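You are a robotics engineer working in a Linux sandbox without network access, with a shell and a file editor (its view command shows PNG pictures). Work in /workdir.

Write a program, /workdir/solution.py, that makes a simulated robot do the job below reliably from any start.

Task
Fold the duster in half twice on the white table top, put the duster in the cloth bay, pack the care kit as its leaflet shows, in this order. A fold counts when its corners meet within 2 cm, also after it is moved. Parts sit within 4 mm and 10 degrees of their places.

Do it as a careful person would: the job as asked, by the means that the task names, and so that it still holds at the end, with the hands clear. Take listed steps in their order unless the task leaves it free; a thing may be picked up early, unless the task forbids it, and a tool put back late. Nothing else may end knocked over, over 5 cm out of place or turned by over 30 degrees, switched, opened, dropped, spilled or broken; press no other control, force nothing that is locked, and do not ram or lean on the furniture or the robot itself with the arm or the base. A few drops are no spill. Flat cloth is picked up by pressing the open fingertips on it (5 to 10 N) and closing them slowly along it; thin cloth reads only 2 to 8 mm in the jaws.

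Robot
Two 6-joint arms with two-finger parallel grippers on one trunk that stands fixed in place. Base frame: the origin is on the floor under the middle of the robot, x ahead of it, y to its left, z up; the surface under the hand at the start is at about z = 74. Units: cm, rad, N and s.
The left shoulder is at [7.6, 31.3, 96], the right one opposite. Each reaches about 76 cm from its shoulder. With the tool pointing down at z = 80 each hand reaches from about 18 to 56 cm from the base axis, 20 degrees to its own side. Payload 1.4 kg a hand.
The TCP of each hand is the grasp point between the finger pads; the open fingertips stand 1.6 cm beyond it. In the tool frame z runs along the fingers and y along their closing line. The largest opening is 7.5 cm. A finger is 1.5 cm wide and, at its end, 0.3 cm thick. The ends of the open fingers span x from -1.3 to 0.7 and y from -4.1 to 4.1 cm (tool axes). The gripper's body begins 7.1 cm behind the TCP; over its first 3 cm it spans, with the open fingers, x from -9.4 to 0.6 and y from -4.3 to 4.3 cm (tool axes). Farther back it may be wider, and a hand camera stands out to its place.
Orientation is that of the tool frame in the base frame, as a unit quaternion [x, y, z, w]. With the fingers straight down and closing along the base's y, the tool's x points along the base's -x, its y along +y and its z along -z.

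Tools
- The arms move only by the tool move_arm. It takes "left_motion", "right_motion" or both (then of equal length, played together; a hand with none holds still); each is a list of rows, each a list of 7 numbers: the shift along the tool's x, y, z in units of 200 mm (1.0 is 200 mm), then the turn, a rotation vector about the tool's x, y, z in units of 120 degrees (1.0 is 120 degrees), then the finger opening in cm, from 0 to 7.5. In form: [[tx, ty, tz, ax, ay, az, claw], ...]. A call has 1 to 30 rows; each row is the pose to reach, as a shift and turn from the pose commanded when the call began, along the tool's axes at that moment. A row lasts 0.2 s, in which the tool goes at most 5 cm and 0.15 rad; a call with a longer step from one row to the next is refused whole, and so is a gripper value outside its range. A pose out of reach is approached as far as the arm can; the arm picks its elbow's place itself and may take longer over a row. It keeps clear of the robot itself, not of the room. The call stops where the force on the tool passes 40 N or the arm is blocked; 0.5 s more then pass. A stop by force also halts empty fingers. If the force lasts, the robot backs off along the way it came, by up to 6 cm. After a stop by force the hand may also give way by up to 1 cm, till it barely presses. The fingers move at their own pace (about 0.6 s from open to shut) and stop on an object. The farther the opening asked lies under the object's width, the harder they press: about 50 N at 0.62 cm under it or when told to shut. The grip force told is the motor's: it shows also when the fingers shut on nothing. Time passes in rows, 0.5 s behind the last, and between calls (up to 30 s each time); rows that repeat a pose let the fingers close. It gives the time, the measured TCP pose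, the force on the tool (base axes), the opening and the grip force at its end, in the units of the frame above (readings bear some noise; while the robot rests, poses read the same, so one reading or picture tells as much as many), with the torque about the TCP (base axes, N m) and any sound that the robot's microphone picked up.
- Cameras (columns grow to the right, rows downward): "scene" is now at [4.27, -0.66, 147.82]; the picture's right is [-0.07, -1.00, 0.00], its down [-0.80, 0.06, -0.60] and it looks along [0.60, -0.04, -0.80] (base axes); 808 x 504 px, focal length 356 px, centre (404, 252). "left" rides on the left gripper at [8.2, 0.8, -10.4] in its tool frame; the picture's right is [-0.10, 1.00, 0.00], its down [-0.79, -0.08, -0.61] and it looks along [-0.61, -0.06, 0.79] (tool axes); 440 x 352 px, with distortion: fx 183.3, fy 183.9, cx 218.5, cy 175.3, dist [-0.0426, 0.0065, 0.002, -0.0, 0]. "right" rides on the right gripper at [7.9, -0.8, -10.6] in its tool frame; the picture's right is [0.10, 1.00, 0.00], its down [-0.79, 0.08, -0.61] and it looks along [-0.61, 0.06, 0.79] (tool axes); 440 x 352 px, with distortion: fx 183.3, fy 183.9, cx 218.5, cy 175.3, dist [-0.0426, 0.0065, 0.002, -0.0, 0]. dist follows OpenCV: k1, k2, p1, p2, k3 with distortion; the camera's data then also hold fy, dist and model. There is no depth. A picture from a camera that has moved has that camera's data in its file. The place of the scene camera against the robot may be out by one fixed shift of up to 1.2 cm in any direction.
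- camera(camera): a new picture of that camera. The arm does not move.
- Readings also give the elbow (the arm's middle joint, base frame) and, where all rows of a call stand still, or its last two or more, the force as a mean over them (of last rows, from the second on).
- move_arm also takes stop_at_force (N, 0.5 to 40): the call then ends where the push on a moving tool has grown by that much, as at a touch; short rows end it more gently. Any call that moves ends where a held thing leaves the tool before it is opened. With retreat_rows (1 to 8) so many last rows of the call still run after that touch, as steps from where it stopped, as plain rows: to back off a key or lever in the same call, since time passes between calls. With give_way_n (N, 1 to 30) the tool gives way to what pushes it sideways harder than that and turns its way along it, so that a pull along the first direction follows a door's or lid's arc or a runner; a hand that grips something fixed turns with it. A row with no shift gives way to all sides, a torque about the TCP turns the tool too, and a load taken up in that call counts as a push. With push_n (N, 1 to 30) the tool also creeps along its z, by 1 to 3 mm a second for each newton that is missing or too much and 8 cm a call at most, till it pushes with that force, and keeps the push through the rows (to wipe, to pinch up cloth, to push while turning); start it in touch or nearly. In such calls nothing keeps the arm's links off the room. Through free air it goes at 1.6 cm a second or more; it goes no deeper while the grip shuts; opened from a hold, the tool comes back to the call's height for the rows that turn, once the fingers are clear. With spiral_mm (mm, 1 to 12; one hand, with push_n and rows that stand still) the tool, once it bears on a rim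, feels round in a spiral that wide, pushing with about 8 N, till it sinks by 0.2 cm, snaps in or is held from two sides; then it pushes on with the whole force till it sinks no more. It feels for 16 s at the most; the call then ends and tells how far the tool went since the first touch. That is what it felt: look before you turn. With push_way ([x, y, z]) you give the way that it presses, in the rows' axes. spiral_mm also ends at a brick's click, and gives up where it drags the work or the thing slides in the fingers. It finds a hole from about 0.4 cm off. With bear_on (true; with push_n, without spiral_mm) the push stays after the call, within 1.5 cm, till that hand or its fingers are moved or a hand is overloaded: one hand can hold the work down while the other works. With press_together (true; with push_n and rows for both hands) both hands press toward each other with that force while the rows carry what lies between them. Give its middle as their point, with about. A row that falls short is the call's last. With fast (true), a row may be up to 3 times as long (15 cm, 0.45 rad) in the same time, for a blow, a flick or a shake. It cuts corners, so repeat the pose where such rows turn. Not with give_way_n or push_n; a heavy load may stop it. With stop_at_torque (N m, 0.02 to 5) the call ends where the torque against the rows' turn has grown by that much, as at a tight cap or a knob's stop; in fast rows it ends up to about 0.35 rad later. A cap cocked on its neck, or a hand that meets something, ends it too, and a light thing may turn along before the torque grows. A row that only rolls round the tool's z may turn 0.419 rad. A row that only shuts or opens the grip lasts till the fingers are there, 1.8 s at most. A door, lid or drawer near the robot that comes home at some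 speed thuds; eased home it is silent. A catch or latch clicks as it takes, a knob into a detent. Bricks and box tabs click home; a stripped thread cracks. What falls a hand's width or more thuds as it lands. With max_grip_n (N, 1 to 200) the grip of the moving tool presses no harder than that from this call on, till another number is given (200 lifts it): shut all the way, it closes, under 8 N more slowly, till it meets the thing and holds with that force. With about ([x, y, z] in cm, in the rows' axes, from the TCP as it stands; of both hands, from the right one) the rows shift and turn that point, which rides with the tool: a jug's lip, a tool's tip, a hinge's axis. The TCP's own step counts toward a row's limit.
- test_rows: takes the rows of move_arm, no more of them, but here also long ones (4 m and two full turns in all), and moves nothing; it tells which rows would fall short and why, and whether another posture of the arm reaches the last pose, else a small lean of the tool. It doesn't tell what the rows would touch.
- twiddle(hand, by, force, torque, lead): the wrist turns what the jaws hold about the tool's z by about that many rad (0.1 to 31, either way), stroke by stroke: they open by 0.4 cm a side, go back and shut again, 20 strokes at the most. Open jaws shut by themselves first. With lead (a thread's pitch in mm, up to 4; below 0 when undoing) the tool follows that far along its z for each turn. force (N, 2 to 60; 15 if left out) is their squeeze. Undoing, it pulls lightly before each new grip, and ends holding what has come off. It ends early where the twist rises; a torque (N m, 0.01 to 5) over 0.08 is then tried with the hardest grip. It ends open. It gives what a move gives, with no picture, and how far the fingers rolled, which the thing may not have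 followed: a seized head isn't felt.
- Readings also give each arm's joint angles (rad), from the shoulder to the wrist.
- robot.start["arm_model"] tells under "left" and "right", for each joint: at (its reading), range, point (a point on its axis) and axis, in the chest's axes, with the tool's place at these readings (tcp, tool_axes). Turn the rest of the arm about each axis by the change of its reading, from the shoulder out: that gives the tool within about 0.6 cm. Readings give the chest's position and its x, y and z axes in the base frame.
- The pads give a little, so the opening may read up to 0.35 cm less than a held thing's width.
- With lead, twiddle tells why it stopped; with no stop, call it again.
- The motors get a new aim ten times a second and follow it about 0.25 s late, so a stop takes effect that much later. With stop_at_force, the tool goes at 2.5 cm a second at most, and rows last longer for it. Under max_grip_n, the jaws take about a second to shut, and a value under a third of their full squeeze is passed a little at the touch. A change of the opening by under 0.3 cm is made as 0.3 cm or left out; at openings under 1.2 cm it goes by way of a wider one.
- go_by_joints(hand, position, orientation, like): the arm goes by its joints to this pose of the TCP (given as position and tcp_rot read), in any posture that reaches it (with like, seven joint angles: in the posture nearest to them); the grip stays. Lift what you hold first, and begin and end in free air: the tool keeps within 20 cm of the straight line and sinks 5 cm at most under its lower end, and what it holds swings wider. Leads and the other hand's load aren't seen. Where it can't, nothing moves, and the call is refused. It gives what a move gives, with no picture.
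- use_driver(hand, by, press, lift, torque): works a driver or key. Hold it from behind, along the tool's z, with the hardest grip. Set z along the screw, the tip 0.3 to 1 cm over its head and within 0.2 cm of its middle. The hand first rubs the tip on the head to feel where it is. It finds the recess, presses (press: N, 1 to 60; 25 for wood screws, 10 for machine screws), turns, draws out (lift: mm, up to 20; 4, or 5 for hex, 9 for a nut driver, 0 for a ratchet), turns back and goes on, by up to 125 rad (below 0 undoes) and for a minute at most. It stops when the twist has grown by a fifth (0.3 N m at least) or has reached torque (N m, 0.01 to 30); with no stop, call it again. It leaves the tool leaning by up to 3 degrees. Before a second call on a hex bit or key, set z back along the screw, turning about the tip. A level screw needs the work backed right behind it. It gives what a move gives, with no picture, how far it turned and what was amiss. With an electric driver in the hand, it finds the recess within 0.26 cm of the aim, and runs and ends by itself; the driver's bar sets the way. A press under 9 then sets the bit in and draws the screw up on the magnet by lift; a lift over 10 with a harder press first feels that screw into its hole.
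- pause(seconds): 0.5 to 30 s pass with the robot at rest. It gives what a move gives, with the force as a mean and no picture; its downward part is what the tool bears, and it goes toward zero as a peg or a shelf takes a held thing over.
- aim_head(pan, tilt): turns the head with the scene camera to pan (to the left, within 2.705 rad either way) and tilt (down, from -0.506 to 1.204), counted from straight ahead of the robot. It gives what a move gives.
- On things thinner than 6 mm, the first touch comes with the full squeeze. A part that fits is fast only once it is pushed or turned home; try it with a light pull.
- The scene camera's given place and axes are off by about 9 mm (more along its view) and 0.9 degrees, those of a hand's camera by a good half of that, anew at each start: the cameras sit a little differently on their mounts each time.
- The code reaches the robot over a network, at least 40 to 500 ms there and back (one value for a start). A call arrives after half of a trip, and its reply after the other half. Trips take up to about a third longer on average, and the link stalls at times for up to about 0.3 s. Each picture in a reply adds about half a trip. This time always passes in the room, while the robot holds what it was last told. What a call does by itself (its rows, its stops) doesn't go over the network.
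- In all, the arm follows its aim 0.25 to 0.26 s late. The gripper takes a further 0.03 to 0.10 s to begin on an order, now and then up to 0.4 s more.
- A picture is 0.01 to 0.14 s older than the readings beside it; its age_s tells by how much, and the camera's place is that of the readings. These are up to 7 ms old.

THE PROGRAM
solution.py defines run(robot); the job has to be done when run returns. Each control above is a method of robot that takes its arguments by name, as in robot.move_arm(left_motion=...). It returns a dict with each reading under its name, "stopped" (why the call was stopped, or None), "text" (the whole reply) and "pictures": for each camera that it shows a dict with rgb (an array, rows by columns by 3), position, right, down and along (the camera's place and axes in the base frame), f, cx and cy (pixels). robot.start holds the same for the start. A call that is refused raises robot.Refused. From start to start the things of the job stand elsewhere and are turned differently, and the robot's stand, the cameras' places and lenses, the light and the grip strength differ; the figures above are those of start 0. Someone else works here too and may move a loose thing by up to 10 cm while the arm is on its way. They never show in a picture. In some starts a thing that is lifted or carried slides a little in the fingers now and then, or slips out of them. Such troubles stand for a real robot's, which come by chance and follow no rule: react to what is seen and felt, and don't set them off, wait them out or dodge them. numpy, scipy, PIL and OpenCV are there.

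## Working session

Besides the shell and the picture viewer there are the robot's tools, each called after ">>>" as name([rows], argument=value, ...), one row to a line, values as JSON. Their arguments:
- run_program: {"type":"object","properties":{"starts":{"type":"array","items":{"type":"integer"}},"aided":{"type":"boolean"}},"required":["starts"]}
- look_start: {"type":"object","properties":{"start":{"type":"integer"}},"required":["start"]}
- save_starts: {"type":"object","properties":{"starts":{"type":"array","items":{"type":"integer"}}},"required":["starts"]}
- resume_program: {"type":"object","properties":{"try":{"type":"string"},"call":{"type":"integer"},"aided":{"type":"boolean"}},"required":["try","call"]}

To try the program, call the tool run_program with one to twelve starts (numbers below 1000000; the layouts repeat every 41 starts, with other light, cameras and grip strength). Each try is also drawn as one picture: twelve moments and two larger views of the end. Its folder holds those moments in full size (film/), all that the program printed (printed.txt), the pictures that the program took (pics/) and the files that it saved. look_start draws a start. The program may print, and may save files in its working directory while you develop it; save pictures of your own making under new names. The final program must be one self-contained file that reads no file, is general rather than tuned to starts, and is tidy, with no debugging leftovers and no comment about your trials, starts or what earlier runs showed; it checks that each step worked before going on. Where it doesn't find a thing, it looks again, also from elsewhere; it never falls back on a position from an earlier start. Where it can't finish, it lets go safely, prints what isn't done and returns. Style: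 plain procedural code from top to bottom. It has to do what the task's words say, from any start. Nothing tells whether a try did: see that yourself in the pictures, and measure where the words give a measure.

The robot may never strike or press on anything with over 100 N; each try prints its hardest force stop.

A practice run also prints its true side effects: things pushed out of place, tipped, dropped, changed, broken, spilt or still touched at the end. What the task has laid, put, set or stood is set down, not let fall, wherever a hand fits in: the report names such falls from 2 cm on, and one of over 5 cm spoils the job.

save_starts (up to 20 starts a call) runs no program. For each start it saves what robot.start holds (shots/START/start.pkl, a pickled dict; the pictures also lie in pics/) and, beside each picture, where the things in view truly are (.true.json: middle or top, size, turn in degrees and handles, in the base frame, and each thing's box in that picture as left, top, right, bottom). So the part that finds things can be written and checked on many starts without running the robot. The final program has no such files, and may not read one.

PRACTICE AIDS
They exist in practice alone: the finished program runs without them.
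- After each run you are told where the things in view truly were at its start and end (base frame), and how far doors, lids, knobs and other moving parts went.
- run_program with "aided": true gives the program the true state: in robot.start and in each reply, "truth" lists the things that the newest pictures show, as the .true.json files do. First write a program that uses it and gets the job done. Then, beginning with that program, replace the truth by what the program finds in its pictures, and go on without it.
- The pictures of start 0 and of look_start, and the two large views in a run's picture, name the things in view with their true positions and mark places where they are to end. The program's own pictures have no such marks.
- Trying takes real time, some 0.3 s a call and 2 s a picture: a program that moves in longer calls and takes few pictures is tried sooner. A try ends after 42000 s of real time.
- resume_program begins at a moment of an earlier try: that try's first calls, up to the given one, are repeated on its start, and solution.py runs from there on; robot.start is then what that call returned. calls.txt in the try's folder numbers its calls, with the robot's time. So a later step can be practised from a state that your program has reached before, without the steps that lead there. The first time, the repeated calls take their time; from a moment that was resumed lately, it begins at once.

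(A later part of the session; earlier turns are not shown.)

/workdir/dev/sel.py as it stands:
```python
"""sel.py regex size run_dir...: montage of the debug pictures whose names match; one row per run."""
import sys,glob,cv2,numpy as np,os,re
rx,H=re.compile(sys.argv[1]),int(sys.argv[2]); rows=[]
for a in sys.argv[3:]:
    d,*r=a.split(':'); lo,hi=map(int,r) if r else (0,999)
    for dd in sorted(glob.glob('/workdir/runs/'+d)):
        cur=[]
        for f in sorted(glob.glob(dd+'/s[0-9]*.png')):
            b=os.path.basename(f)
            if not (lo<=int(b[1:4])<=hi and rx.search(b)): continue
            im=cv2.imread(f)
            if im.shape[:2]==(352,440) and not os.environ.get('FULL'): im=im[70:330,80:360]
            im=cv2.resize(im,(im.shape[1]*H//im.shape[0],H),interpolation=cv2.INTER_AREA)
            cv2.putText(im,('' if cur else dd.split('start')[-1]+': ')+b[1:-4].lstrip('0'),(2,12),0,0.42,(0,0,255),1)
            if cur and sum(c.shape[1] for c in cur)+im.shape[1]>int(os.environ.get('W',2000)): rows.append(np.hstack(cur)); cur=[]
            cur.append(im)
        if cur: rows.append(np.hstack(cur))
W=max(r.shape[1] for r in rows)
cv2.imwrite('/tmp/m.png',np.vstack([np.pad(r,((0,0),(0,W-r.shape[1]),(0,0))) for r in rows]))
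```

View /tmp/m.png

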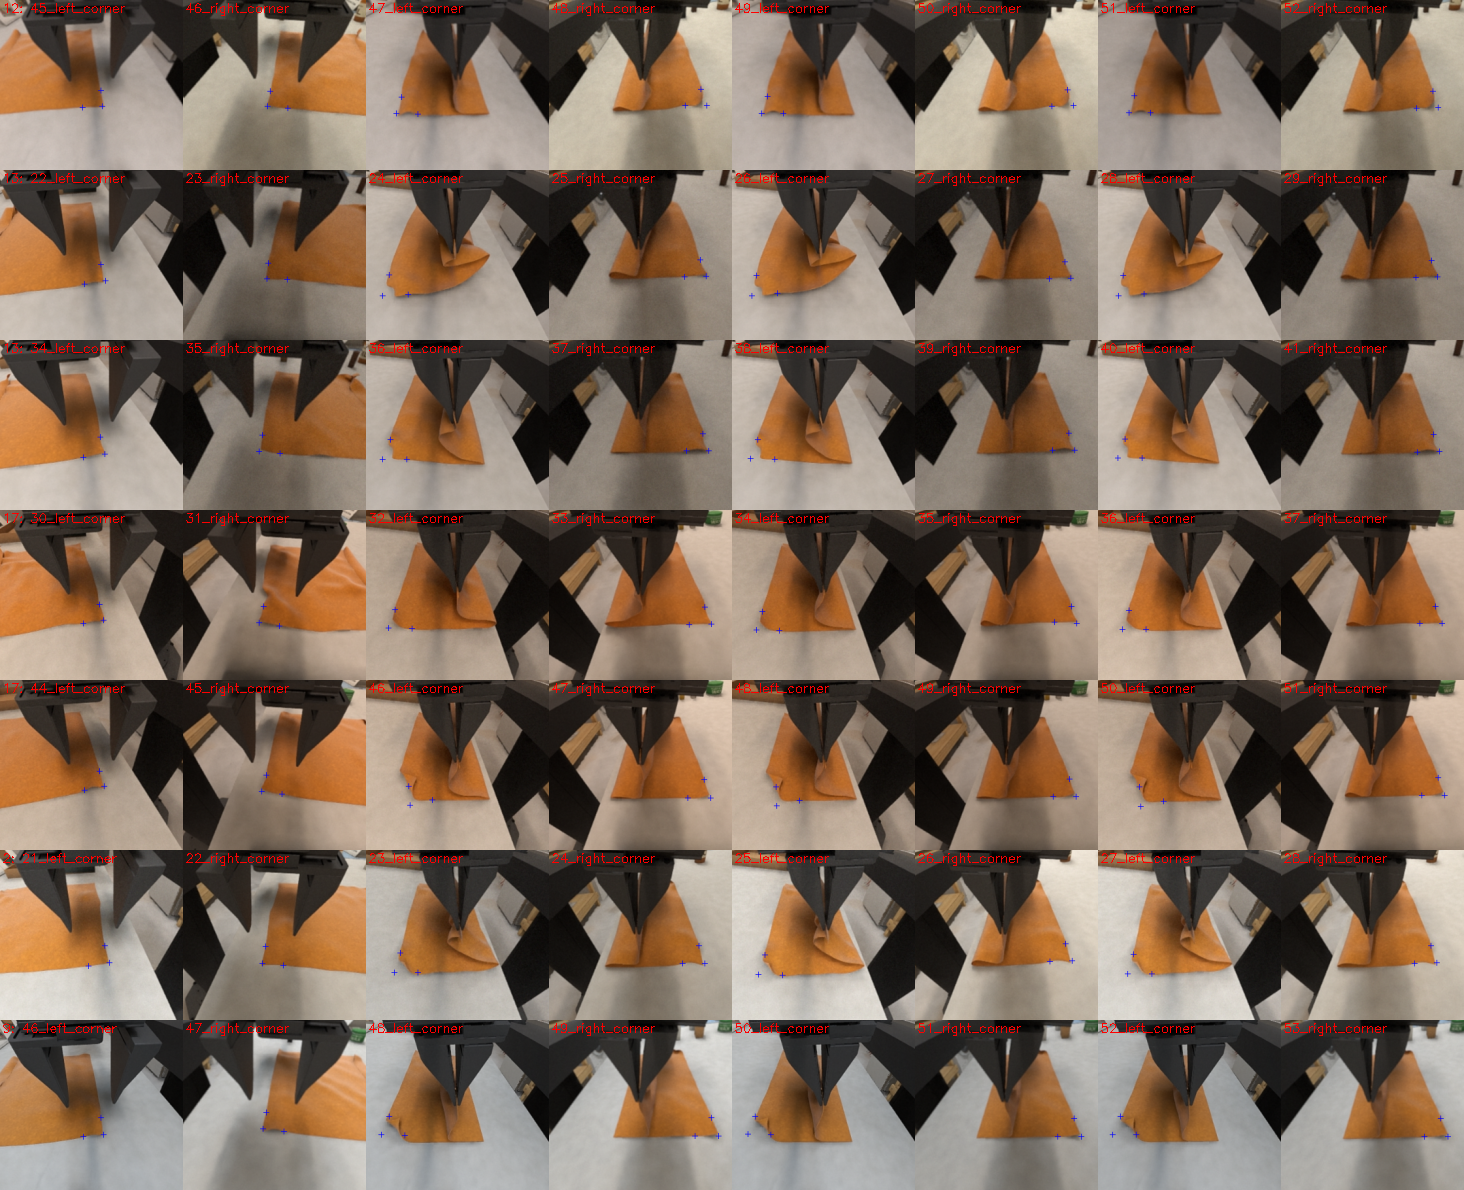

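```bash
cd /workdir/runs; for s in 1 7 4 2 15; do echo "== $s"; grep -E "STRIP|SCOOP|BEHIND|GOTLEFT|GOTRIGHT|^ *[0-9.]+ far|down \(|tip-end|RELEASED|IRONED|PACKET|GOT |WALL|BAY|is_square" 082_start$s/log.txt | sed -e 's/{.*}//' | cut -c1-260 | tail -22; done
```

```text
== 1
 470.6 IRONED right (0.0 -0.4 1.3) (0.3 0.1 0.1) moved (1, array([3.5, 1.3]))
 508.6 STRIP -0.3356155553134208 (-0.2 -0.4 1.3) (0.4 0.0 0.1)
 547.7 GOTLEFT (0.0 0.3 0.2) (-21.6 6.3 7.7) (-21.3 6.8 7.0) max 23.7
 547.7 BEHIND left 0.00
 547.7 GOTRIGHT (0.0 0.3 0.2) (-21.6 6.3 7.7) (-21.3 6.8 7.0) max 23.7
 547.7 BEHIND right 0.00
 547.7 SCOOP 0.3 0.33 9.556095902471363 ([[35.4, 4.5, 81.0], [56.7, -2.3, 74.1], [56.7, -2.0, 74.2], [35.1, 4.0, 81.7]], 0.41, 81.7)
 556.6 far  (0.0 0.2 0.2) (-9.9 -1.8 8.1) (-10.0 -1.2 7.3) max 12.9
 560.9 down ([[40.8, 3.1, 76.1], [43.5, 4.6, 74.1], [43.4, 4.8, 74.2], [41.3, 2.4, 76.8]], 0.26, 76.8) [3.7, 0.2, 4.1, 1.1, 3.6, 4.1] 0.28 tip [40.54  1.74 75.79]
 560.9 [-0.49 -0.61 -0.62] tip-end [-2.42  4.82] 4.755223887403538
 560.9 down ([[40.8, 3.1, 76.1], [43.5, 4.6, 74.1], [43.4, 4.8, 74.2], [41.3, 2.4, 76.8]], 0.26, 76.8) [3.7, 0.2, 4.1, 1.1, 3.6, 4.1] 0.33 tip [39.97 -7.62 75.67]
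 560.9 [-0.43  0.66 -0.62] tip-end [-2.55 -4.56] 4.755223887403538
 565.4 RELEASED (-0.1 0.2 0.1) (-0.4 -0.8 0.2) (-3.5 -1.0 2.0) max 4.1
 581.4 IRONED left (-0.0 0.2 0.1) (0.0 -0.2 0.3) (-1.8 1.1 0.2) max 2.2 moved (1, array([0.7, 0.1]))
 583.5 IRONED right (-0.0 0.2 0.1) (0.0 -0.2 0.3) (-1.8 1.1 0.2) max 2.2 moved (1, array([0.7, 0.1]))
 594.6 is_square 15.31046199798584 15.405896186828613 0.9040333331453219
 605.9 PACKET (0.0 0.2 0.1) (-0.0 -0.2 0.3) (-1.6 1.3 0.2) max 2.2
 648.6 GOT (0.0 0.2 0.1) (0.2 -0.0 0.2) (-1.4 1.3 0.2) max 2.1
 658.0 WALL (-0.1 0.3 3.1) (0.1 0.0 3.2) (-1.3 1.5 3.1) max 2.1
 670.0 is_square 14.865949630737305 15.6710844039917 0.8540122554476616
 670.0 INBAY True True
 674.0 BAY (0.1 0.1 0.6) (0.4 -0.2 0.6) (-0.7 1.1 1.6) max 2.0
== 7
 473.3 IRONED right (0.2 -0.3 0.0) (0.0 -0.3 0.0) moved (2, array([ 4. , -2.8]))
 507.9 STRIP -0.31387444028039546 (0.3 -0.1 0.0) (-0.1 -0.4 0.0)
 538.8 GOTLEFT (0.4 -0.1 0.9) (-21.1 6.2 6.5) (-21.8 4.1 7.9) max 23.7
 538.8 BEHIND left 0.00
 538.8 GOTRIGHT (0.4 -0.1 0.9) (-21.1 6.2 6.5) (-21.8 4.1 7.9) max 23.7
 538.8 BEHIND right 0.00
 538.8 SCOOP 0.17 0.23 10.30306808438415 ([[34.1, 3.9, 80.5], [55.6, -2.4, 74.9], [55.2, -2.3, 74.8], [33.4, 1.8, 81.9]], 0.41, 81.9)
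 546.6 far  (0.4 0.0 0.8) (-8.6 -0.6 7.5) (-8.4 -2.8 8.8) max 12.2
 550.2 down ([[41.7, 2.4, 76.2], [43.4, 3.9, 74.8], [43.0, 3.9, 74.7], [42.5, 0.2, 77.2]], 0.26, 77.2) [2.7, 0.4, 4.5, 2.5, 2.5, 4.5] 0.17 tip [41.35  1.48 75.66]
 550.2 [-0.43 -0.63 -0.64] tip-end [-2.1   5.08] 5.2904461170172805
 550.2 down ([[41.7, 2.4, 76.2], [43.4, 3.9, 74.8], [43.0, 3.9, 74.7], [42.5, 0.2, 77.2]], 0.26, 77.2) [2.7, 0.4, 4.5, 2.5, 2.5, 4.5] 0.23 tip [40.15 -8.96 75.09]
 550.2 [-0.53  0.58 -0.61] tip-end [-3.85 -5.27] 5.2904461170172805
 553.8 RELEASED (0.5 0.1 0.6) (-0.0 -2.0 0.9) (2.3 -2.1 0.1) max 3.1
 568.0 IRONED left (0.5 -0.1 0.6) (-0.9 -1.7 0.8) (1.3 -2.3 0.1) max 2.6 moved (0, array([6.1, 4.1]))
 569.6 IRONED right (0.5 -0.1 0.6) (-0.9 -1.7 0.8) (1.3 -2.3 0.1) max 2.6 moved (0, array([6.1, 4.1]))
 579.8 is_square 14.875 15.0 0.9389352854671845
 589.4 PACKET (0.5 -0.1 0.6) (-0.8 -1.7 0.8) (1.4 -2.2 0.1) max 2.6
 618.6 GOT (0.6 -0.1 0.6) (-0.6 -1.4 0.6) (1.5 -2.2 0.1) max 2.7
 628.3 WALL (-0.2 -0.4 0.6) (-0.4 -1.3 4.6) (0.7 -2.5 1.7) max 4.1
 639.3 is_square 9.875 16.5 0.831906005939148
 639.3 INBAY True False
 642.6 BAY (0.7 -0.3 1.3) (-1.0 -1.5 1.1) (0.9 -2.4 0.5) max 2.6
== 4
 711.3 IRONED right (-0.3 -0.5 0.7) (0.9 0.7 0.6) moved (1, array([2.1, 4.5]))
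 748.3 STRIP -0.35283342439300114 (-0.4 -0.5 0.7) (1.1 0.8 0.5)
 792.4 GOTLEFT (-0.8 2.1 0.6) (-23.0 6.9 7.2) (-22.8 7.7 6.8) max 25.0
 792.4 BEHIND left 0.00
 792.4 GOTRIGHT (-0.8 2.1 0.6) (-23.0 6.9 7.2) (-22.8 7.7 6.8) max 25.0
 792.4 BEHIND right 0.00
 792.4 SCOOP 0.24 0.16 10.149049769653002 ([[56.3, -1.4, 74.6], [57.1, -3.5, 74.1], [34.3, 4.2, 80.8], [34.1, 3.4, 81.2]], 0.42, 81.9)
 800.8 far  (-1.6 1.6 0.5) (-10.5 -4.1 7.8) (-10.6 -3.4 7.4) max 13.7
 805.0 down ([[44.6, 8.0, 74.2], [46.3, 6.3, 74.1], [43.6, 5.2, 76.1], [43.8, 4.5, 76.4]], 0.25, 77.5) [2.4, 3.5, 0.8, 4.2, 3.5, 3.8] 0.24 tip [42.24  4.03 75.95]
 805.0 [-0.4  -0.62 -0.67] tip-end [-2.7   4.76] 5.155523261641579
 805.0 down ([[44.7, 8.0, 74.2], [46.3, 6.3, 74.1], [43.6, 5.2, 76.1], [43.8, 4.5, 76.4]], 0.25, 77.5) [2.3, 3.5, 0.8, 4.2, 3.6, 3.8] 0.16 tip [41.66 -6.01 74.93]
 805.0 [-0.49  0.62 -0.62] tip-end [-3.42 -5.26] 5.155523261641579
 809.2 RELEASED (-2.1 1.2 0.1) (-0.9 -1.4 1.4) (-2.0 -1.0 0.6) max 3.1
 818.3 IRONED left (-2.1 1.1 0.1) (-0.9 -1.5 1.3) (-2.0 -1.0 0.7) max 3.1 moved (0, array([-1.4, -0.5]))
 820.2 IRONED right (-2.1 1.1 0.1) (-0.9 -1.5 1.3) (-2.0 -1.0 0.7) max 3.1 moved (0, array([-1.4, -0.5]))
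 830.5 is_square 14.845259666442871 15.097586631774902 0.865264188351245
 840.2 PACKET (-1.6 1.8 0.1) (-1.4 -1.1 1.3) (-2.2 -0.2 0.7) max 3.1
 874.1 GOT (-1.7 1.6 0.1) (-1.4 -1.4 1.4) (-2.3 -0.6 0.5) max 3.3
 883.5 WALL (-1.3 2.2 4.3) (-0.5 -1.0 4.3) (-1.7 1.0 4.3) max 3.3
 895.3 is_square 4.208331108093262 15.222307205200195 0.7106955879177472
 895.3 INBAY True False
 898.9 BAY (-1.3 1.1 0.5) (0.3 -1.4 0.7) (-1.8 -0.1 0.9) max 3.0
== 2
 650.9 SCOOP 0.21 0.22 missed ([[58.1, -2.8, 74.6], [58.1, -5.3, 74.1], [30.5, 3.5, 74.1], [36.1, 2.5, 81.0]], 0.44, 81.6)
 663.8 STRIP -0.3198983775081006 (-0.7 -2.7 1.6) (2.3 0.9 0.5)
 698.8 GOTLEFT (-0.2 2.4 0.6) (-21.2 5.9 8.2) (-21.4 5.8 5.1) max 23.4
 698.8 BEHIND left 0.00
 698.8 GOTRIGHT (-0.2 2.4 0.6) (-21.2 5.9 8.2) (-21.4 5.8 5.1) max 23.4
 698.8 BEHIND right 0.00
 698.8 SCOOP 0.27 0.28 7.0429376513593756 ([[55.6, -0.6, 74.6], [55.8, -3.0, 74.1], [34.4, 2.8, 79.1], [34.6, 2.9, 82.2]], 0.4, 82.2)
 706.4 far  (-0.7 2.3 0.7) (-9.2 1.2 8.6) (-9.9 0.9 5.6) max 12.6
 710.1 down ([[43.2, 4.0, 74.6], [44.0, 1.7, 74.1], [39.3, 1.8, 75.1], [41.3, 2.2, 77.4]], 0.24, 78.0) [2.5, 4.8, 3.1, 3.8, 4.5, 4.3] 0.27 tip [40.16 -0.18 75.9 ]
 710.1 [-0.39 -0.73 -0.56] tip-end [-3.   3.5] 3.688963603486403
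 710.1 down ([[43.2, 4.0, 74.6], [44.0, 1.7, 74.1], [39.3, 1.8, 75.1], [41.3, 2.2, 77.4]], 0.24, 78.0) [2.5, 4.8, 3.1, 3.8, 4.5, 4.3] 0.28 tip [40.38 -7.38 75.9 ]
 710.1 [-0.48  0.68 -0.55] tip-end [-3.24 -3.7 ] 3.688963603486403
 713.6 RELEASED (-0.7 2.3 0.5) (-1.1 0.1 0.3) (-3.4 -0.1 3.7) max 5.0
 727.6 IRONED left (-0.7 2.3 0.4) (-1.0 0.5 0.2) (-2.7 1.8 2.2) max 3.8 moved (2, array([4.8, 6.4]))
 729.1 IRONED right (-0.7 2.3 0.4) (-1.0 0.5 0.2) (-2.7 1.8 2.2) max 3.8 moved (2, array([4.8, 6.4]))
 739.2 is_square 15.200509071350098 15.438493728637695 0.8764614805327209
 748.7 PACKET (-0.5 2.4 0.4) (-0.9 0.5 0.2) (-2.6 1.9 2.2) max 3.8
 782.3 GOT (-0.4 2.3 0.3) (-0.6 0.6 0.2) (-2.6 3.0 2.0) max 4.4
 790.9 WALL (0.3 2.2 2.0) (0.3 1.3 2.1) (-1.2 3.9 3.6) max 4.6
 801.7 is_square 15.739754676818848 17.19780731201172 0.730791927704134
 801.7 INBAY True False
 805.5 BAY (-0.4 2.1 1.4) (-0.4 2.2 2.3) (-2.7 3.6 0.9) max 4.5
== 15
 388.6 down ([[40.2, -15.6, 76.5], [42.2, -16.7, 74.1], [41.0, 12.0, 74.1], [39.8, 10.0, 77.7]], 0.49, 77.7) [3.3, 28.7, 4.3, 25.6, 27.7, 27.0] 0.17 tip [39.02 11.3  75.51]
 388.6 [-0.43 -0.24 -0.87] tip-end [-2.53 13.54] 13.994591697633174
 388.6 down ([[40.2, -15.6, 76.5], [42.2, -16.7, 74.1], [41.0, 12.0, 74.1], [39.8, 10.0, 77.7]], 0.49, 77.7) [3.3, 28.7, 4.3, 25.6, 27.7, 27.0] 0.15 tip [ 39.86 -15.72  75.21]
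 388.6 [-0.51  0.21 -0.83] tip-end [ -2.59 -13.5 ] 13.994591697633174
 406.2 IRONED left (1.9 -0.3 0.0) (-0.9 -0.9 0.0) moved (2, array([4.1, 4.2]))
 407.8 IRONED right (1.9 -0.3 0.0) (-0.9 -0.9 0.0) moved (1, array([2.1, 4.7]))
 443.1 STRIP -0.3698466295428089 (1.8 -0.2 0.0) (-1.0 -0.9 0.0)
 471.3 GOTLEFT (0.7 -2.4 0.1) (-26.9 3.6 1.4) (-21.1 5.3 5.4) max 28.3
 471.3 BEHIND left 0.00
 471.3 GOTRIGHT (0.7 -2.4 0.1) (-26.9 3.7 1.5) (-21.1 5.3 5.4) max 28.3
 471.3 BEHIND right 0.00
 471.3 SCOOP 0.15 0.25 10.92420192397955 ([[54.4, -1.1, 74.1], [55.1, -3.5, 74.1], [27.5, 2.6, 75.5], [33.3, 4.2, 79.4]], 0.42, 81.9)
 479.2 far  (0.5 -3.7 0.1) (-14.3 -5.0 2.8) (-8.7 -1.8 6.2) max 15.4
 482.9 down ([[41.0, 4.5, 74.1], [42.5, 0.9, 74.1], [34.0, -3.0, 75.2], [40.2, 1.2, 75.0]], 0.26, 77.2) [3.9, 9.4, 7.5, 3.5, 10.3, 2.5] 0.15 tip [40.77  1.67 75.38]
 482.9 [-0.35 -0.65 -0.68] tip-end [-1.9   5.49] 5.687905135663767
 482.9 down ([[41.0, 4.5, 74.1], [42.5, 0.9, 74.1], [34.0, -3.0, 75.2], [40.2, 1.2, 75.0]], 0.26, 77.2) [3.9, 9.4, 7.5, 3.5, 10.3, 2.5] 0.27 tip [40.62 -9.61 75.37]
 482.9 [-0.51  0.49 -0.71] tip-end [-4.18 -5.56] 5.687905135663767
 486.5 RELEASED (1.2 -3.5 0.1) (-7.6 -7.2 0.4) (0.3 -4.0 2.1) max 10.5
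 500.5 IRONED left (-0.1 -3.6 0.1) (-9.5 -4.4 0.3) (-0.6 -4.0 1.8) max 10.5 moved (2, array([-0.7,  1.4]))
 502.1 IRONED right (-0.1 -3.6 0.1) (-9.5 -4.4 0.3) (-0.6 -4.0 1.8) max 10.5 moved (2, array([-0.7,  1.4]))
 512.5 is_square 13.205761909484863 16.669221878051758 0.9421579400180986
```

```bash
cd /workdir/dev; W=1900 python3 sel.py '^s0(3[7-9]|4[0-9]|5[0-3])' 190 082_start1 082_start7
```

```text
(no output)
```

View /tmp/m.png

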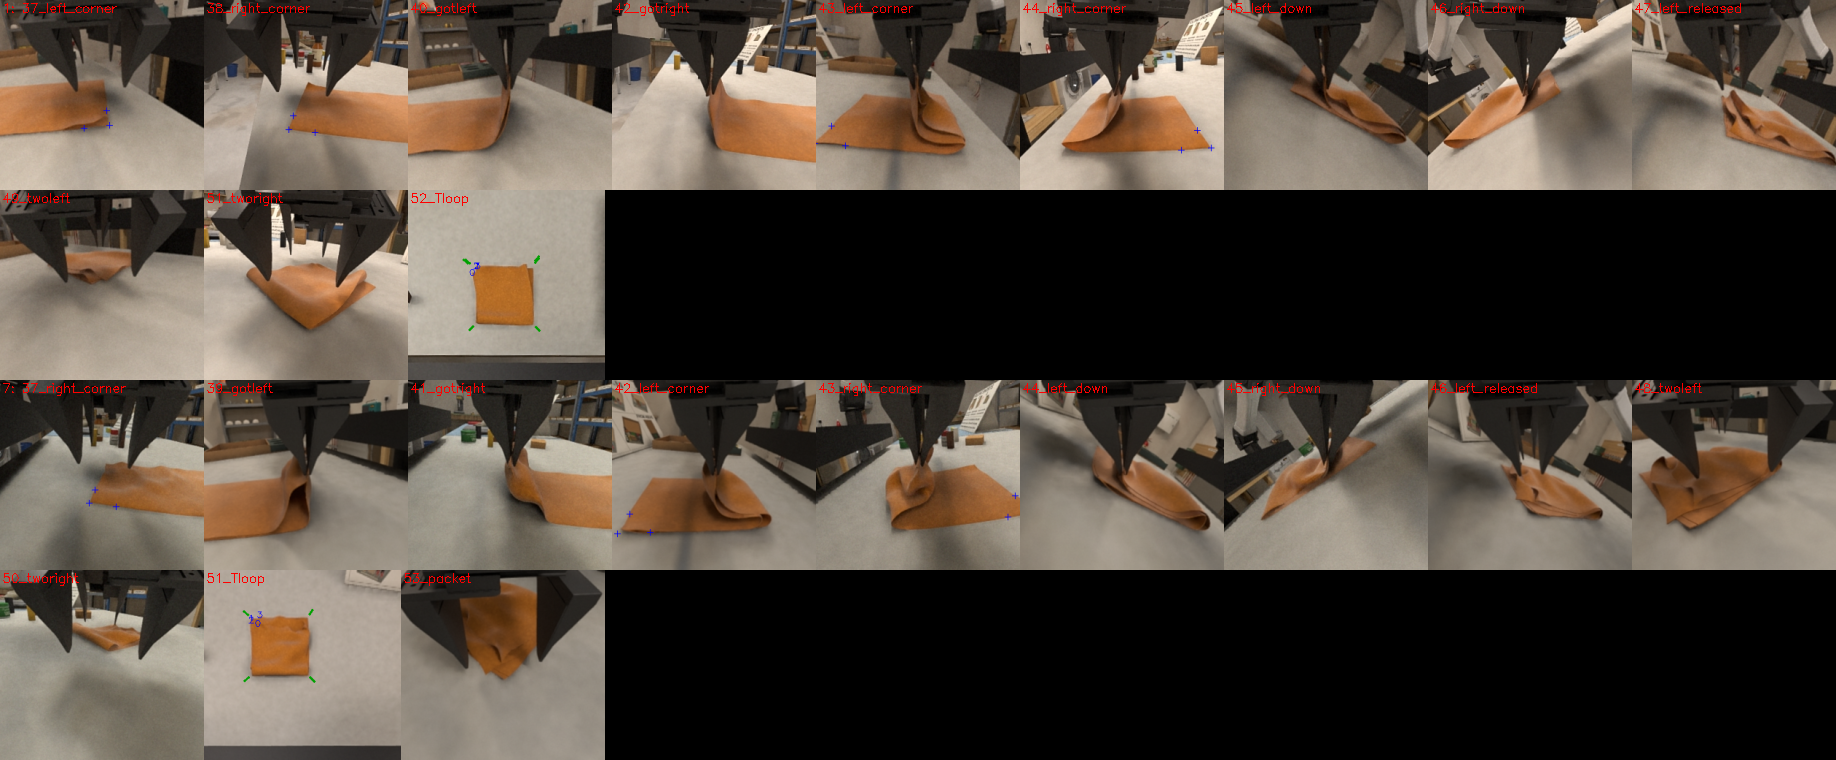

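```bash
cd /workdir/dev; grep -n "max_grip" *.py | cut -c1-170 | head -20
```

```text
(no output)
```

```bash
cd /workdir/dev; cat a_core.py
```

```text
"""Folds the duster twice, puts it in the cloth bay and packs the care kit."""
import math
import re

import cv2
import numpy as np
from scipy.optimize import linear_sum_assignment
from scipy.spatial import cKDTree
from scipy.spatial.transform import Rotation

# Lengths are in cm and angles in rad. Poses are (position, axes) in the base frame, corrected by the calibration.
TABLE_Z = 74.0
OPEN = 7.5
UP = np.array([0.0, 0.0, 1.0])
SIDE = {"left": 1.0, "right": -1.0}
TIP = np.array([0.0, 0.0, 1.6])
FINGERS_DOWN = np.diag([-1.0, 1.0, -1.0])

# The arms' build: a yaw joint on a column, three pitch joints, a side joint and a roll joint.
# The columns stand on a plate, given by its front left top corner.
BASE = {"left": np.array([6.0, 30.0, 96.0]), "right": np.array([6.0, -30.0, 96.0])}
PLATE = np.array([16.3, 46.0, 86.0])
WRIST_IN_TOOL = np.array([-4.4, 0.0, -16.64])
UPPER, FORE, WRIST_LINK, SHOULDER_OUT, FORE_BEND = 26.4, 25.22, 7.39, 2.0, 0.2404
LOW = np.array([-2.58, -1.53, 0.55, -1.535, -1.535, -2.059])
HIGH = np.array([2.58, 2.05, 3.054, 1.535, 1.535, 2.059])

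S = {}


class Failed(Exception):
    """A step could not be done."""


# ---------------------------------------------------------------- geometry

def rot(v):
    return cv2.Rodrigues(np.array(v, float))[0]


def rotvec(m):
    return Rotation.from_matrix(m).as_rotvec()


def norm(v):
    return float(np.linalg.norm(v))


def unit(v):
    v = np.asarray(v, float)
    return v / (np.linalg.norm(v, axis=-1, keepdims=True) + 1e-12)


def wrap(angle, period=2 * math.pi):
    return (angle + period / 2) % period - period / 2


def at(xy, z):
    return np.array([xy[0], xy[1], z], float)


def heading(angle):
    return np.array([math.cos(angle), math.sin(angle)])


def angle_of(v):
    return math.atan2(v[1], v[0])


def left_of(v):
    return np.array([-v[1], v[0]])


def chain(a, b):
    return a[0] + a[1] @ b[0], a[1] @ b[1]


def inverse(a):
    return -a[1].T @ a[0], a[1].T


def raised(pose, height):
    return pose[0] + UP * height, pose[1]


def turned(pose, angle):
    return pose[0], pose[1] @ rot([0, 0, angle])


def nudged(pose, change):
    return pose[0] + change[:3], rot(change[3:6]) @ pose[1]


def robust_fit(errors, x, spread, scales):
    """Finds the x near zero (within about spread) that makes most of the errors small; scales narrow down."""
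    x, spread = np.array(x, float), np.asarray(spread, float)
    for scale in scales:
        error = errors(x)
        slope = np.stack([(errors(x + 1e-5 * step) - error) / 1e-5 for step in np.eye(len(x))], 1)
        change = np.zeros(len(x))
        for _ in range(6):
            weighted = slope.T / (scale ** 2 + (error + slope @ change) ** 2)
            change = -np.linalg.solve(weighted @ slope + np.diag(spread ** -2), weighted @ error + x / spread ** 2)
        x += change
    return x


# ---------------------------------------------------------------- the arms' kinematics

def tool(yaw=0.0, pitch=0.0, roll=0.0):
    """Fingers down, then leaning towards the heading yaw by pitch; they close across that heading."""
    return rot([0, 0, yaw]) @ rot([0, -pitch, 0]) @ rot([roll, 0, 0]) @ FINGERS_DOWN


def bearing(hand, p):
    return angle_of(np.asarray(p, float)[:2] - BASE[hand][:2])


def wrist_axes(angles):
    return rot([0, angles[0] - math.pi, 0]) @ rot([angles[1], 0, 0]) @ FINGERS_DOWN @ rot([0, 0, angles[2]])


def wrist_angles(hand, p, R):
    local = rot([0, 0, -bearing(hand, p + R @ WRIST_IN_TOOL)]) @ R
    z = local[:, 2]
    link = unit([z[0], 0, z[2]])
    x = np.array([link[2], 0, -link[0]])
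    return np.array([math.atan2(link[0], link[2]) % (2 * math.pi), math.asin(np.clip(z[1], -1, 1)),
                     math.atan2(np.cross(x, local[:, 0]) @ z, x @ local[:, 0])])


def wrist_pose(hand, p, angles):
    local = wrist_axes(angles)
    across = -(local @ WRIST_IN_TOOL)[1] / max(norm((p - BASE[hand])[:2]), 1e-6)
    return rot([0, 0, bearing(hand, p) - math.asin(np.clip(across, -1, 1))]) @ local


def joints_for(hand, p, R):
    w = p + R @ WRIST_IN_TOOL - BASE[hand]
    aim, side, roll = wrist_angles(hand, p, R)
    out = norm(w[:2]) - WRIST_LINK * math.sin(aim) - SHOULDER_OUT
    high = w[2] - WRIST_LINK * math.cos(aim)
    bend = math.acos(np.clip((out ** 2 + high ** 2 - UPPER ** 2 - FORE ** 2) / (2 * UPPER * FORE), -1, 1))
    shoulder = math.atan2(out, high) - math.atan2(FORE * math.sin(bend), UPPER + FORE * math.cos(bend))
    elbow = bend + FORE_BEND
    return np.array([angle_of(w), shoulder, elbow, wrap(aim - shoulder - elbow), side, roll])


def pose_for(hand, q):
    links = ((UPPER, q[1]), (FORE, q[1] + q[2] - FORE_BEND), (WRIST_LINK, q[1] + q[2] + q[3]))
    wrist = [SHOULDER_OUT + sum(size * math.sin(a) for size, a in links), 0,
             sum(size * math.cos(a) for size, a in links)]
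    turn = rot([0, 0, q[0]])
    R = turn @ wrist_axes([q[1] + q[2] + q[3], q[4], q[5]])
    return BASE[hand] + turn @ wrist - R @ WRIST_IN_TOOL, R


def true_pose(hand, read):
    """Where the tool really is when the motors read this pose."""
    fix = S["fix"][hand]
    return chain(chain(fix["base"], pose_for(hand, joints_for(hand, *read) + fix["joints"])), fix["tool"])


def motor_joints(hand, p, R):
    fix = S["fix"][hand]
    return joints_for(hand, *chain(chain(inverse(fix["base"]), (p, R)), inverse(fix["tool"]))) - fix["joints"]


def margin(hand, p, R, joints=slice(6)):
    """How far the nearest joint is from its limit at this pose; below zero it is out of reach."""
    q = motor_joints(hand, p, R)
    return float(np.minimum(q - LOW, HIGH - q)[joints].min())


# ---------------------------------------------------------------- moving

def note(reply):
    S["last"] = reply
    for hand in SIDE:
        S["read"][hand] = (np.array(reply[hand + "_position"], float),
                           Rotation.from_quat(reply[hand + "_tcp_rot"]).as_matrix())
        S["pose"][hand] = true_pose(hand, S["read"][hand])
    return reply


def resync(*hands):
    """Takes the pose that a hand has reached as the one commanded."""
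    for hand in hands:
        S["sent"][hand], S["aim"][hand] = S["read"][hand], S["pose"][hand]


def other_hand(hand):
    return "left" if hand == "right" else "right"


def gap(hand):
    return S["last"][hand + "_finger_gap"]


def row_of(step, opening):
    return [float(v) for v in (*step[0] / 20, *rotvec(step[1]) / math.radians(120), opening)]


def play(frames, **options):
    """Runs rows given as {hand: (position, axes, opening)}; tells whether all of them ran in full."""
    frames = rows_through(frames)
    for first in range(0, len(frames), 30):
        chunk = frames[first:first + 30]
        motions, sent = {}, {}
        for hand in chunk[0]:
            motions[hand + "_motion"] = []
            for p, R, opening in (frame[hand] for frame in chunk):
                sent[hand] = pose_for(hand, motor_joints(hand, p, R))
                motions[hand + "_motion"].append(row_of(chain(inverse(S["sent"][hand]), sent[hand]), opening))
        reply = note(S["robot"].move_arm(**motions, **options))
        whole = not reply["stopped"] and "hand out of reach" not in reply["text"]
        for hand, (p, R, opening) in chunk[-1].items():
            S["grip"][hand], S["sent"][hand], S["aim"][hand] = opening, sent[hand], (p, R)
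            if not whole or "push_n" in options or norm(p - S["pose"][hand][0]) > 6:
                resync(hand)
        if not whole:
            print("   PLAY", reply["stopped"], [l for l in reply["text"].split("\n") if "out of reach" in l])  # DEV
            return False
    return True


def rows_through(frames, step=4.6):
    """Fills in rows between frames so that no hand passes the limits of a row."""
    last = {hand: S["aim"][hand] for hand in frames[0]}
    rows = []
    for frame in frames:
        turns = {hand: rotvec(last[hand][1].T @ frame[hand][1]) for hand in frame}
        count = max(1, *(math.ceil(max(norm(frame[hand][0] - last[hand][0]) / step, norm(turns[hand]) / 0.135))
                         for hand in frame))
        for share in np.arange(1, count + 1) / count:
            rows.append({hand: (last[hand][0] + (p - last[hand][0]) * share,
                                last[hand][1] @ rot(turns[hand] * share), opening)
                         for hand, (p, _, opening) in frame.items()})
        last = {hand: frame[hand][:2] for hand in frame}
    return rows


def reachable_pose(hand, p, angles):
    """The pose with these wrist angles, the fingers leaning outwards as much as the reach needs."""
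    for lean in np.arange(0, 1.5, 0.015):
        R = wrist_pose(hand, p, angles - [lean, 0, 0])
        if margin(hand, p, R, slice(1, 4)) > 0.04:
            return R
    return wrist_pose(hand, p, angles)


def frames_along(ways, step=4.0):
    """Frames that take each hand through its list of (position, axes); the hands pass their way points together."""
    last = {hand: (S["aim"][hand][0], wrist_angles(hand, *S["aim"][hand])) for hand in ways}
    frames = []
    for goals in zip(*ways.values()):
        goals = {hand: (p, wrist_angles(hand, p, R)) for hand, (p, R) in zip(ways, goals)}
        count = max(1, *(math.ceil(max(norm(p - last[hand][0]) / step, np.abs(a - last[hand][1]).max() / 0.115))
                         for hand, (p, a) in goals.items()))
        for share in np.arange(1, count + 1) / count:
            frame = {}
            for hand, (p, angles) in goals.items():
                p0, angles0 = last[hand]
                between = p0 + (p - p0) * share
                frame[hand] = (between, reachable_pose(hand, between, angles0 + (angles - angles0) * share),
                               S["grip"][hand])
            frames.append(frame)
        last = goals
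    return frames


def travel(ways, step=4.0, **options):
    return play(frames_along(ways, step), **options)


def accepted(ways):
    """Asks the robot whether the hands could take their ways, from the second pose on, without meeting the robot itself."""
    motions = {hand + "_motion": [row_of(chain(inverse(S["sent"][hand]), pose_for(hand, motor_joints(hand, *pose))),
                                         S["grip"][hand]) for pose in way] for hand, way in ways.items()}
    short = " ".join(re.findall(r"fall short: row ([\d, ]+)", S["robot"].test_rows(**motions)["text"]))
    return all(row == "1" for row in re.findall(r"\d+", short))


def has_room(hand, pose, spare=0.7):
    """Whether the hand keeps clear of the robot's own body at this pose, with some room to spare."""
    p, R = pose
    return p[0] > 30 or p[2] > 98 and abs(p[1]) > 50 or accepted({hand: [(p + [10, 0, 8], R), (p + [0, 0, 3], R), (p - [spare, 0, 0], R)]})


def with_room(hand, pose):
    """The same pose, moved as far ahead as it takes to clear the robot's own body."""
    return next(moved for moved in ((pose[0] + [ahead, 0, 0], pose[1]) for ahead in range(0, 32, 2))
                if has_room(hand, moved))


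def straight(hand, p, R=None, step=3.0, rest=0, **options):
    """Moves in a straight line without changing the lean for the sake of reach."""
    frame = {hand: (np.asarray(p, float), S["aim"][hand][1] if R is None else R, S["grip"][hand])}
    return play(rows_through([frame], step) + [frame] * rest, **options)


def set_grip(hands, openings, **options):
    return play([{hand: (*S["aim"][hand], opening) for hand in hands} for opening in openings], **options)


def park(*hands):
    """Lifts the hands and takes them to the sides, out of the scene camera's way."""
    ways = {}
    for hand in hands:
        p, R = S["aim"][hand]
        rest = (np.array([22.0, 52.0 * SIDE[hand], 100.0]), tool(0.9 * SIDE[hand], 0.1))
        if norm(p - rest[0]) > 3:
            up = with_room(hand, (at(p, max(p[2], 94.0)), R))
            ways[hand] = [up, (np.array([max(up[0][0], 30.0), up[0][1], up[0][2]]), R) if abs(p[1]) < 44 else up, rest]
    if ways and not travel(ways):
        for hand, way in ways.items():
            if not travel({hand: [(S["aim"][hand][0] + [6, 0, 3], S["aim"][hand][1]), way[-1]]}):
                regain_posture(hand, way[-1])


def regain_posture(hand, pose):
    """Takes an arm that is stuck, as with its elbow bent the wrong way, to this pose by its joints."""
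    q = motor_joints(hand, *pose)
    p, R = pose_for(hand, q)
    try:
        note(S["robot"].go_by_joints(hand=hand, position=p.tolist(), like=np.insert(q, 2, 0.0).tolist(),
                                     orientation=Rotation.from_matrix(R).as_quat().tolist()))
    except S["robot"].Refused as refusal:
        print("The arm cannot be moved by its joints:", refusal)
    resync(hand)


# ---------------------------------------------------------------- cameras

def camera_of(shot):
    axes = np.array([shot["right"], shot["down"], shot["along"]], float).T
    return {"pose": (np.array(shot["position"], float), Rotation.from_matrix(axes).as_matrix()),
            "f": np.array([shot["f"], shot.get("fy", shot["f"])], float),
            "c": np.array([shot["cx"], shot["cy"]], float),
            "dist": np.array(shot.get("dist", np.zeros(5)), float), "rgb": np.asarray(shot["rgb"], np.uint8)}


def raw_picture(name):
    reply = S["robot"].camera(camera=name)
    S["truth"] = {t["name"]: t for t in reply.get("truth", [])}  # DEV
    return dict(camera_of(reply["pictures"][name]), name=name, gap=gap(name) if name in SIDE else None)


def calibrated(cam):
    """The same picture with the camera's true pose; of a hand's camera also with the tool's pose at that moment."""
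    fix = S["fix"][cam["name"]]
    if cam["name"] == "scene":
        return dict(cam, pose=nudged(cam["pose"], fix))
    held_at = true_pose(cam["name"], chain(cam["pose"], inverse(fix["told mount"])))
    return dict(cam, pose=chain(held_at, fix["mount"]), tool=held_at)


def picture(name):
    return calibrated(raw_picture(name))


def distort(xy, k):
    x, y = xy[..., 0], xy[..., 1]
    r2 = np.minimum(x * x + y * y, 3.5)
    radial = 1 + r2 * (k[0] + r2 * (k[1] + r2 * k[4]))
    return np.stack([x * radial + 2 * k[2] * x * y + k[3] * (r2 + 2 * x * x),
                     y * radial + k[2] * (r2 + 2 * y * y) + 2 * k[3] * x * y], -1)


def project(cam, points):
    q = (np.asarray(points, float) - cam["pose"][0]) @ cam["pose"][1]
    return distort(q[..., :2] / np.maximum(q[..., 2:], 0.01), cam["dist"]) * cam["f"] + cam["c"]


def sights(cam, pixels):
    """The unit rays through these pixels in the camera's own axes."""
    seen = (np.asarray(pixels, float) - cam["c"]) / cam["f"]
    xy = seen.copy()
    for _ in range(8):
        xy += seen - distort(xy, cam["dist"])
    return unit(np.concatenate([xy, np.ones_like(xy[..., :1])], -1))


def on_plane(cam, pixels, z):
    p, R = cam["pose"]
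    rays = sights(cam, pixels) @ R.T
    return p + rays * ((z - p[2]) / np.minimum(rays[..., 2], -1e-3))[..., None]


def sample(image, pixels, outside=None):
    """The image's values at these pixels; beyond its border outside, or else the border's."""
    pixels = np.clip(pixels, -1e4, 1e4).astype(np.float32)
    flat = pixels.reshape(-1, 2)
    padded = np.zeros((-(-len(flat) // 256) * 256, 2), np.float32)
    padded[:len(flat)] = flat
    border = cv2.BORDER_REPLICATE if outside is None else cv2.BORDER_CONSTANT
    values = cv2.remap(image, padded.reshape(-1, 256, 2), None, cv2.INTER_LINEAR, borderMode=border,
                       borderValue=[outside or 0] * 4)
    return values.reshape(-1, *image.shape[2:])[:len(flat)].reshape(pixels.shape[:-1] + image.shape[2:])
```

```bash
cd /workdir/runs; python3 - <<'E'
import cv2,glob,numpy as np
def crop(p,box,k=4):
    im=cv2.imread(glob.glob(p)[0]); x0,y0,x1,y1=box
    return cv2.resize(im[y0:y1,x0:x1],(480,400),interpolation=cv2.INTER_CUBIC)
a=[crop('082_start17/s046_*',(100,170,220,270)),crop('082_start9/s048_*',(90,170,210,270)),crop('082_start13/s024_*',(90,170,210,270)),crop('082_start2/s023_*',(90,170,210,270))]
b=[crop('082_start7/s048_*',(80,140,272,300)),crop('082_start7/s053_*',(130,110,322,270)),crop('082_start7/s046_*',(150,140,342,300)),crop('082_start1/s047_*',(150,140,342,300))]
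c=[crop('082_start1/s054_*',(130,110,322,270)),crop('082_start4/s070_*',(130,110,322,270)),crop('082_start2/s087_*',(130,110,322,270)),crop('082_start1/s049_*',(130,110,322,270))]
cv2.imwrite('/tmp/m.png',np.vstack([np.hstack(a),np.hstack(b),np.hstack(c)]))
E
```

```text
(no output)
```

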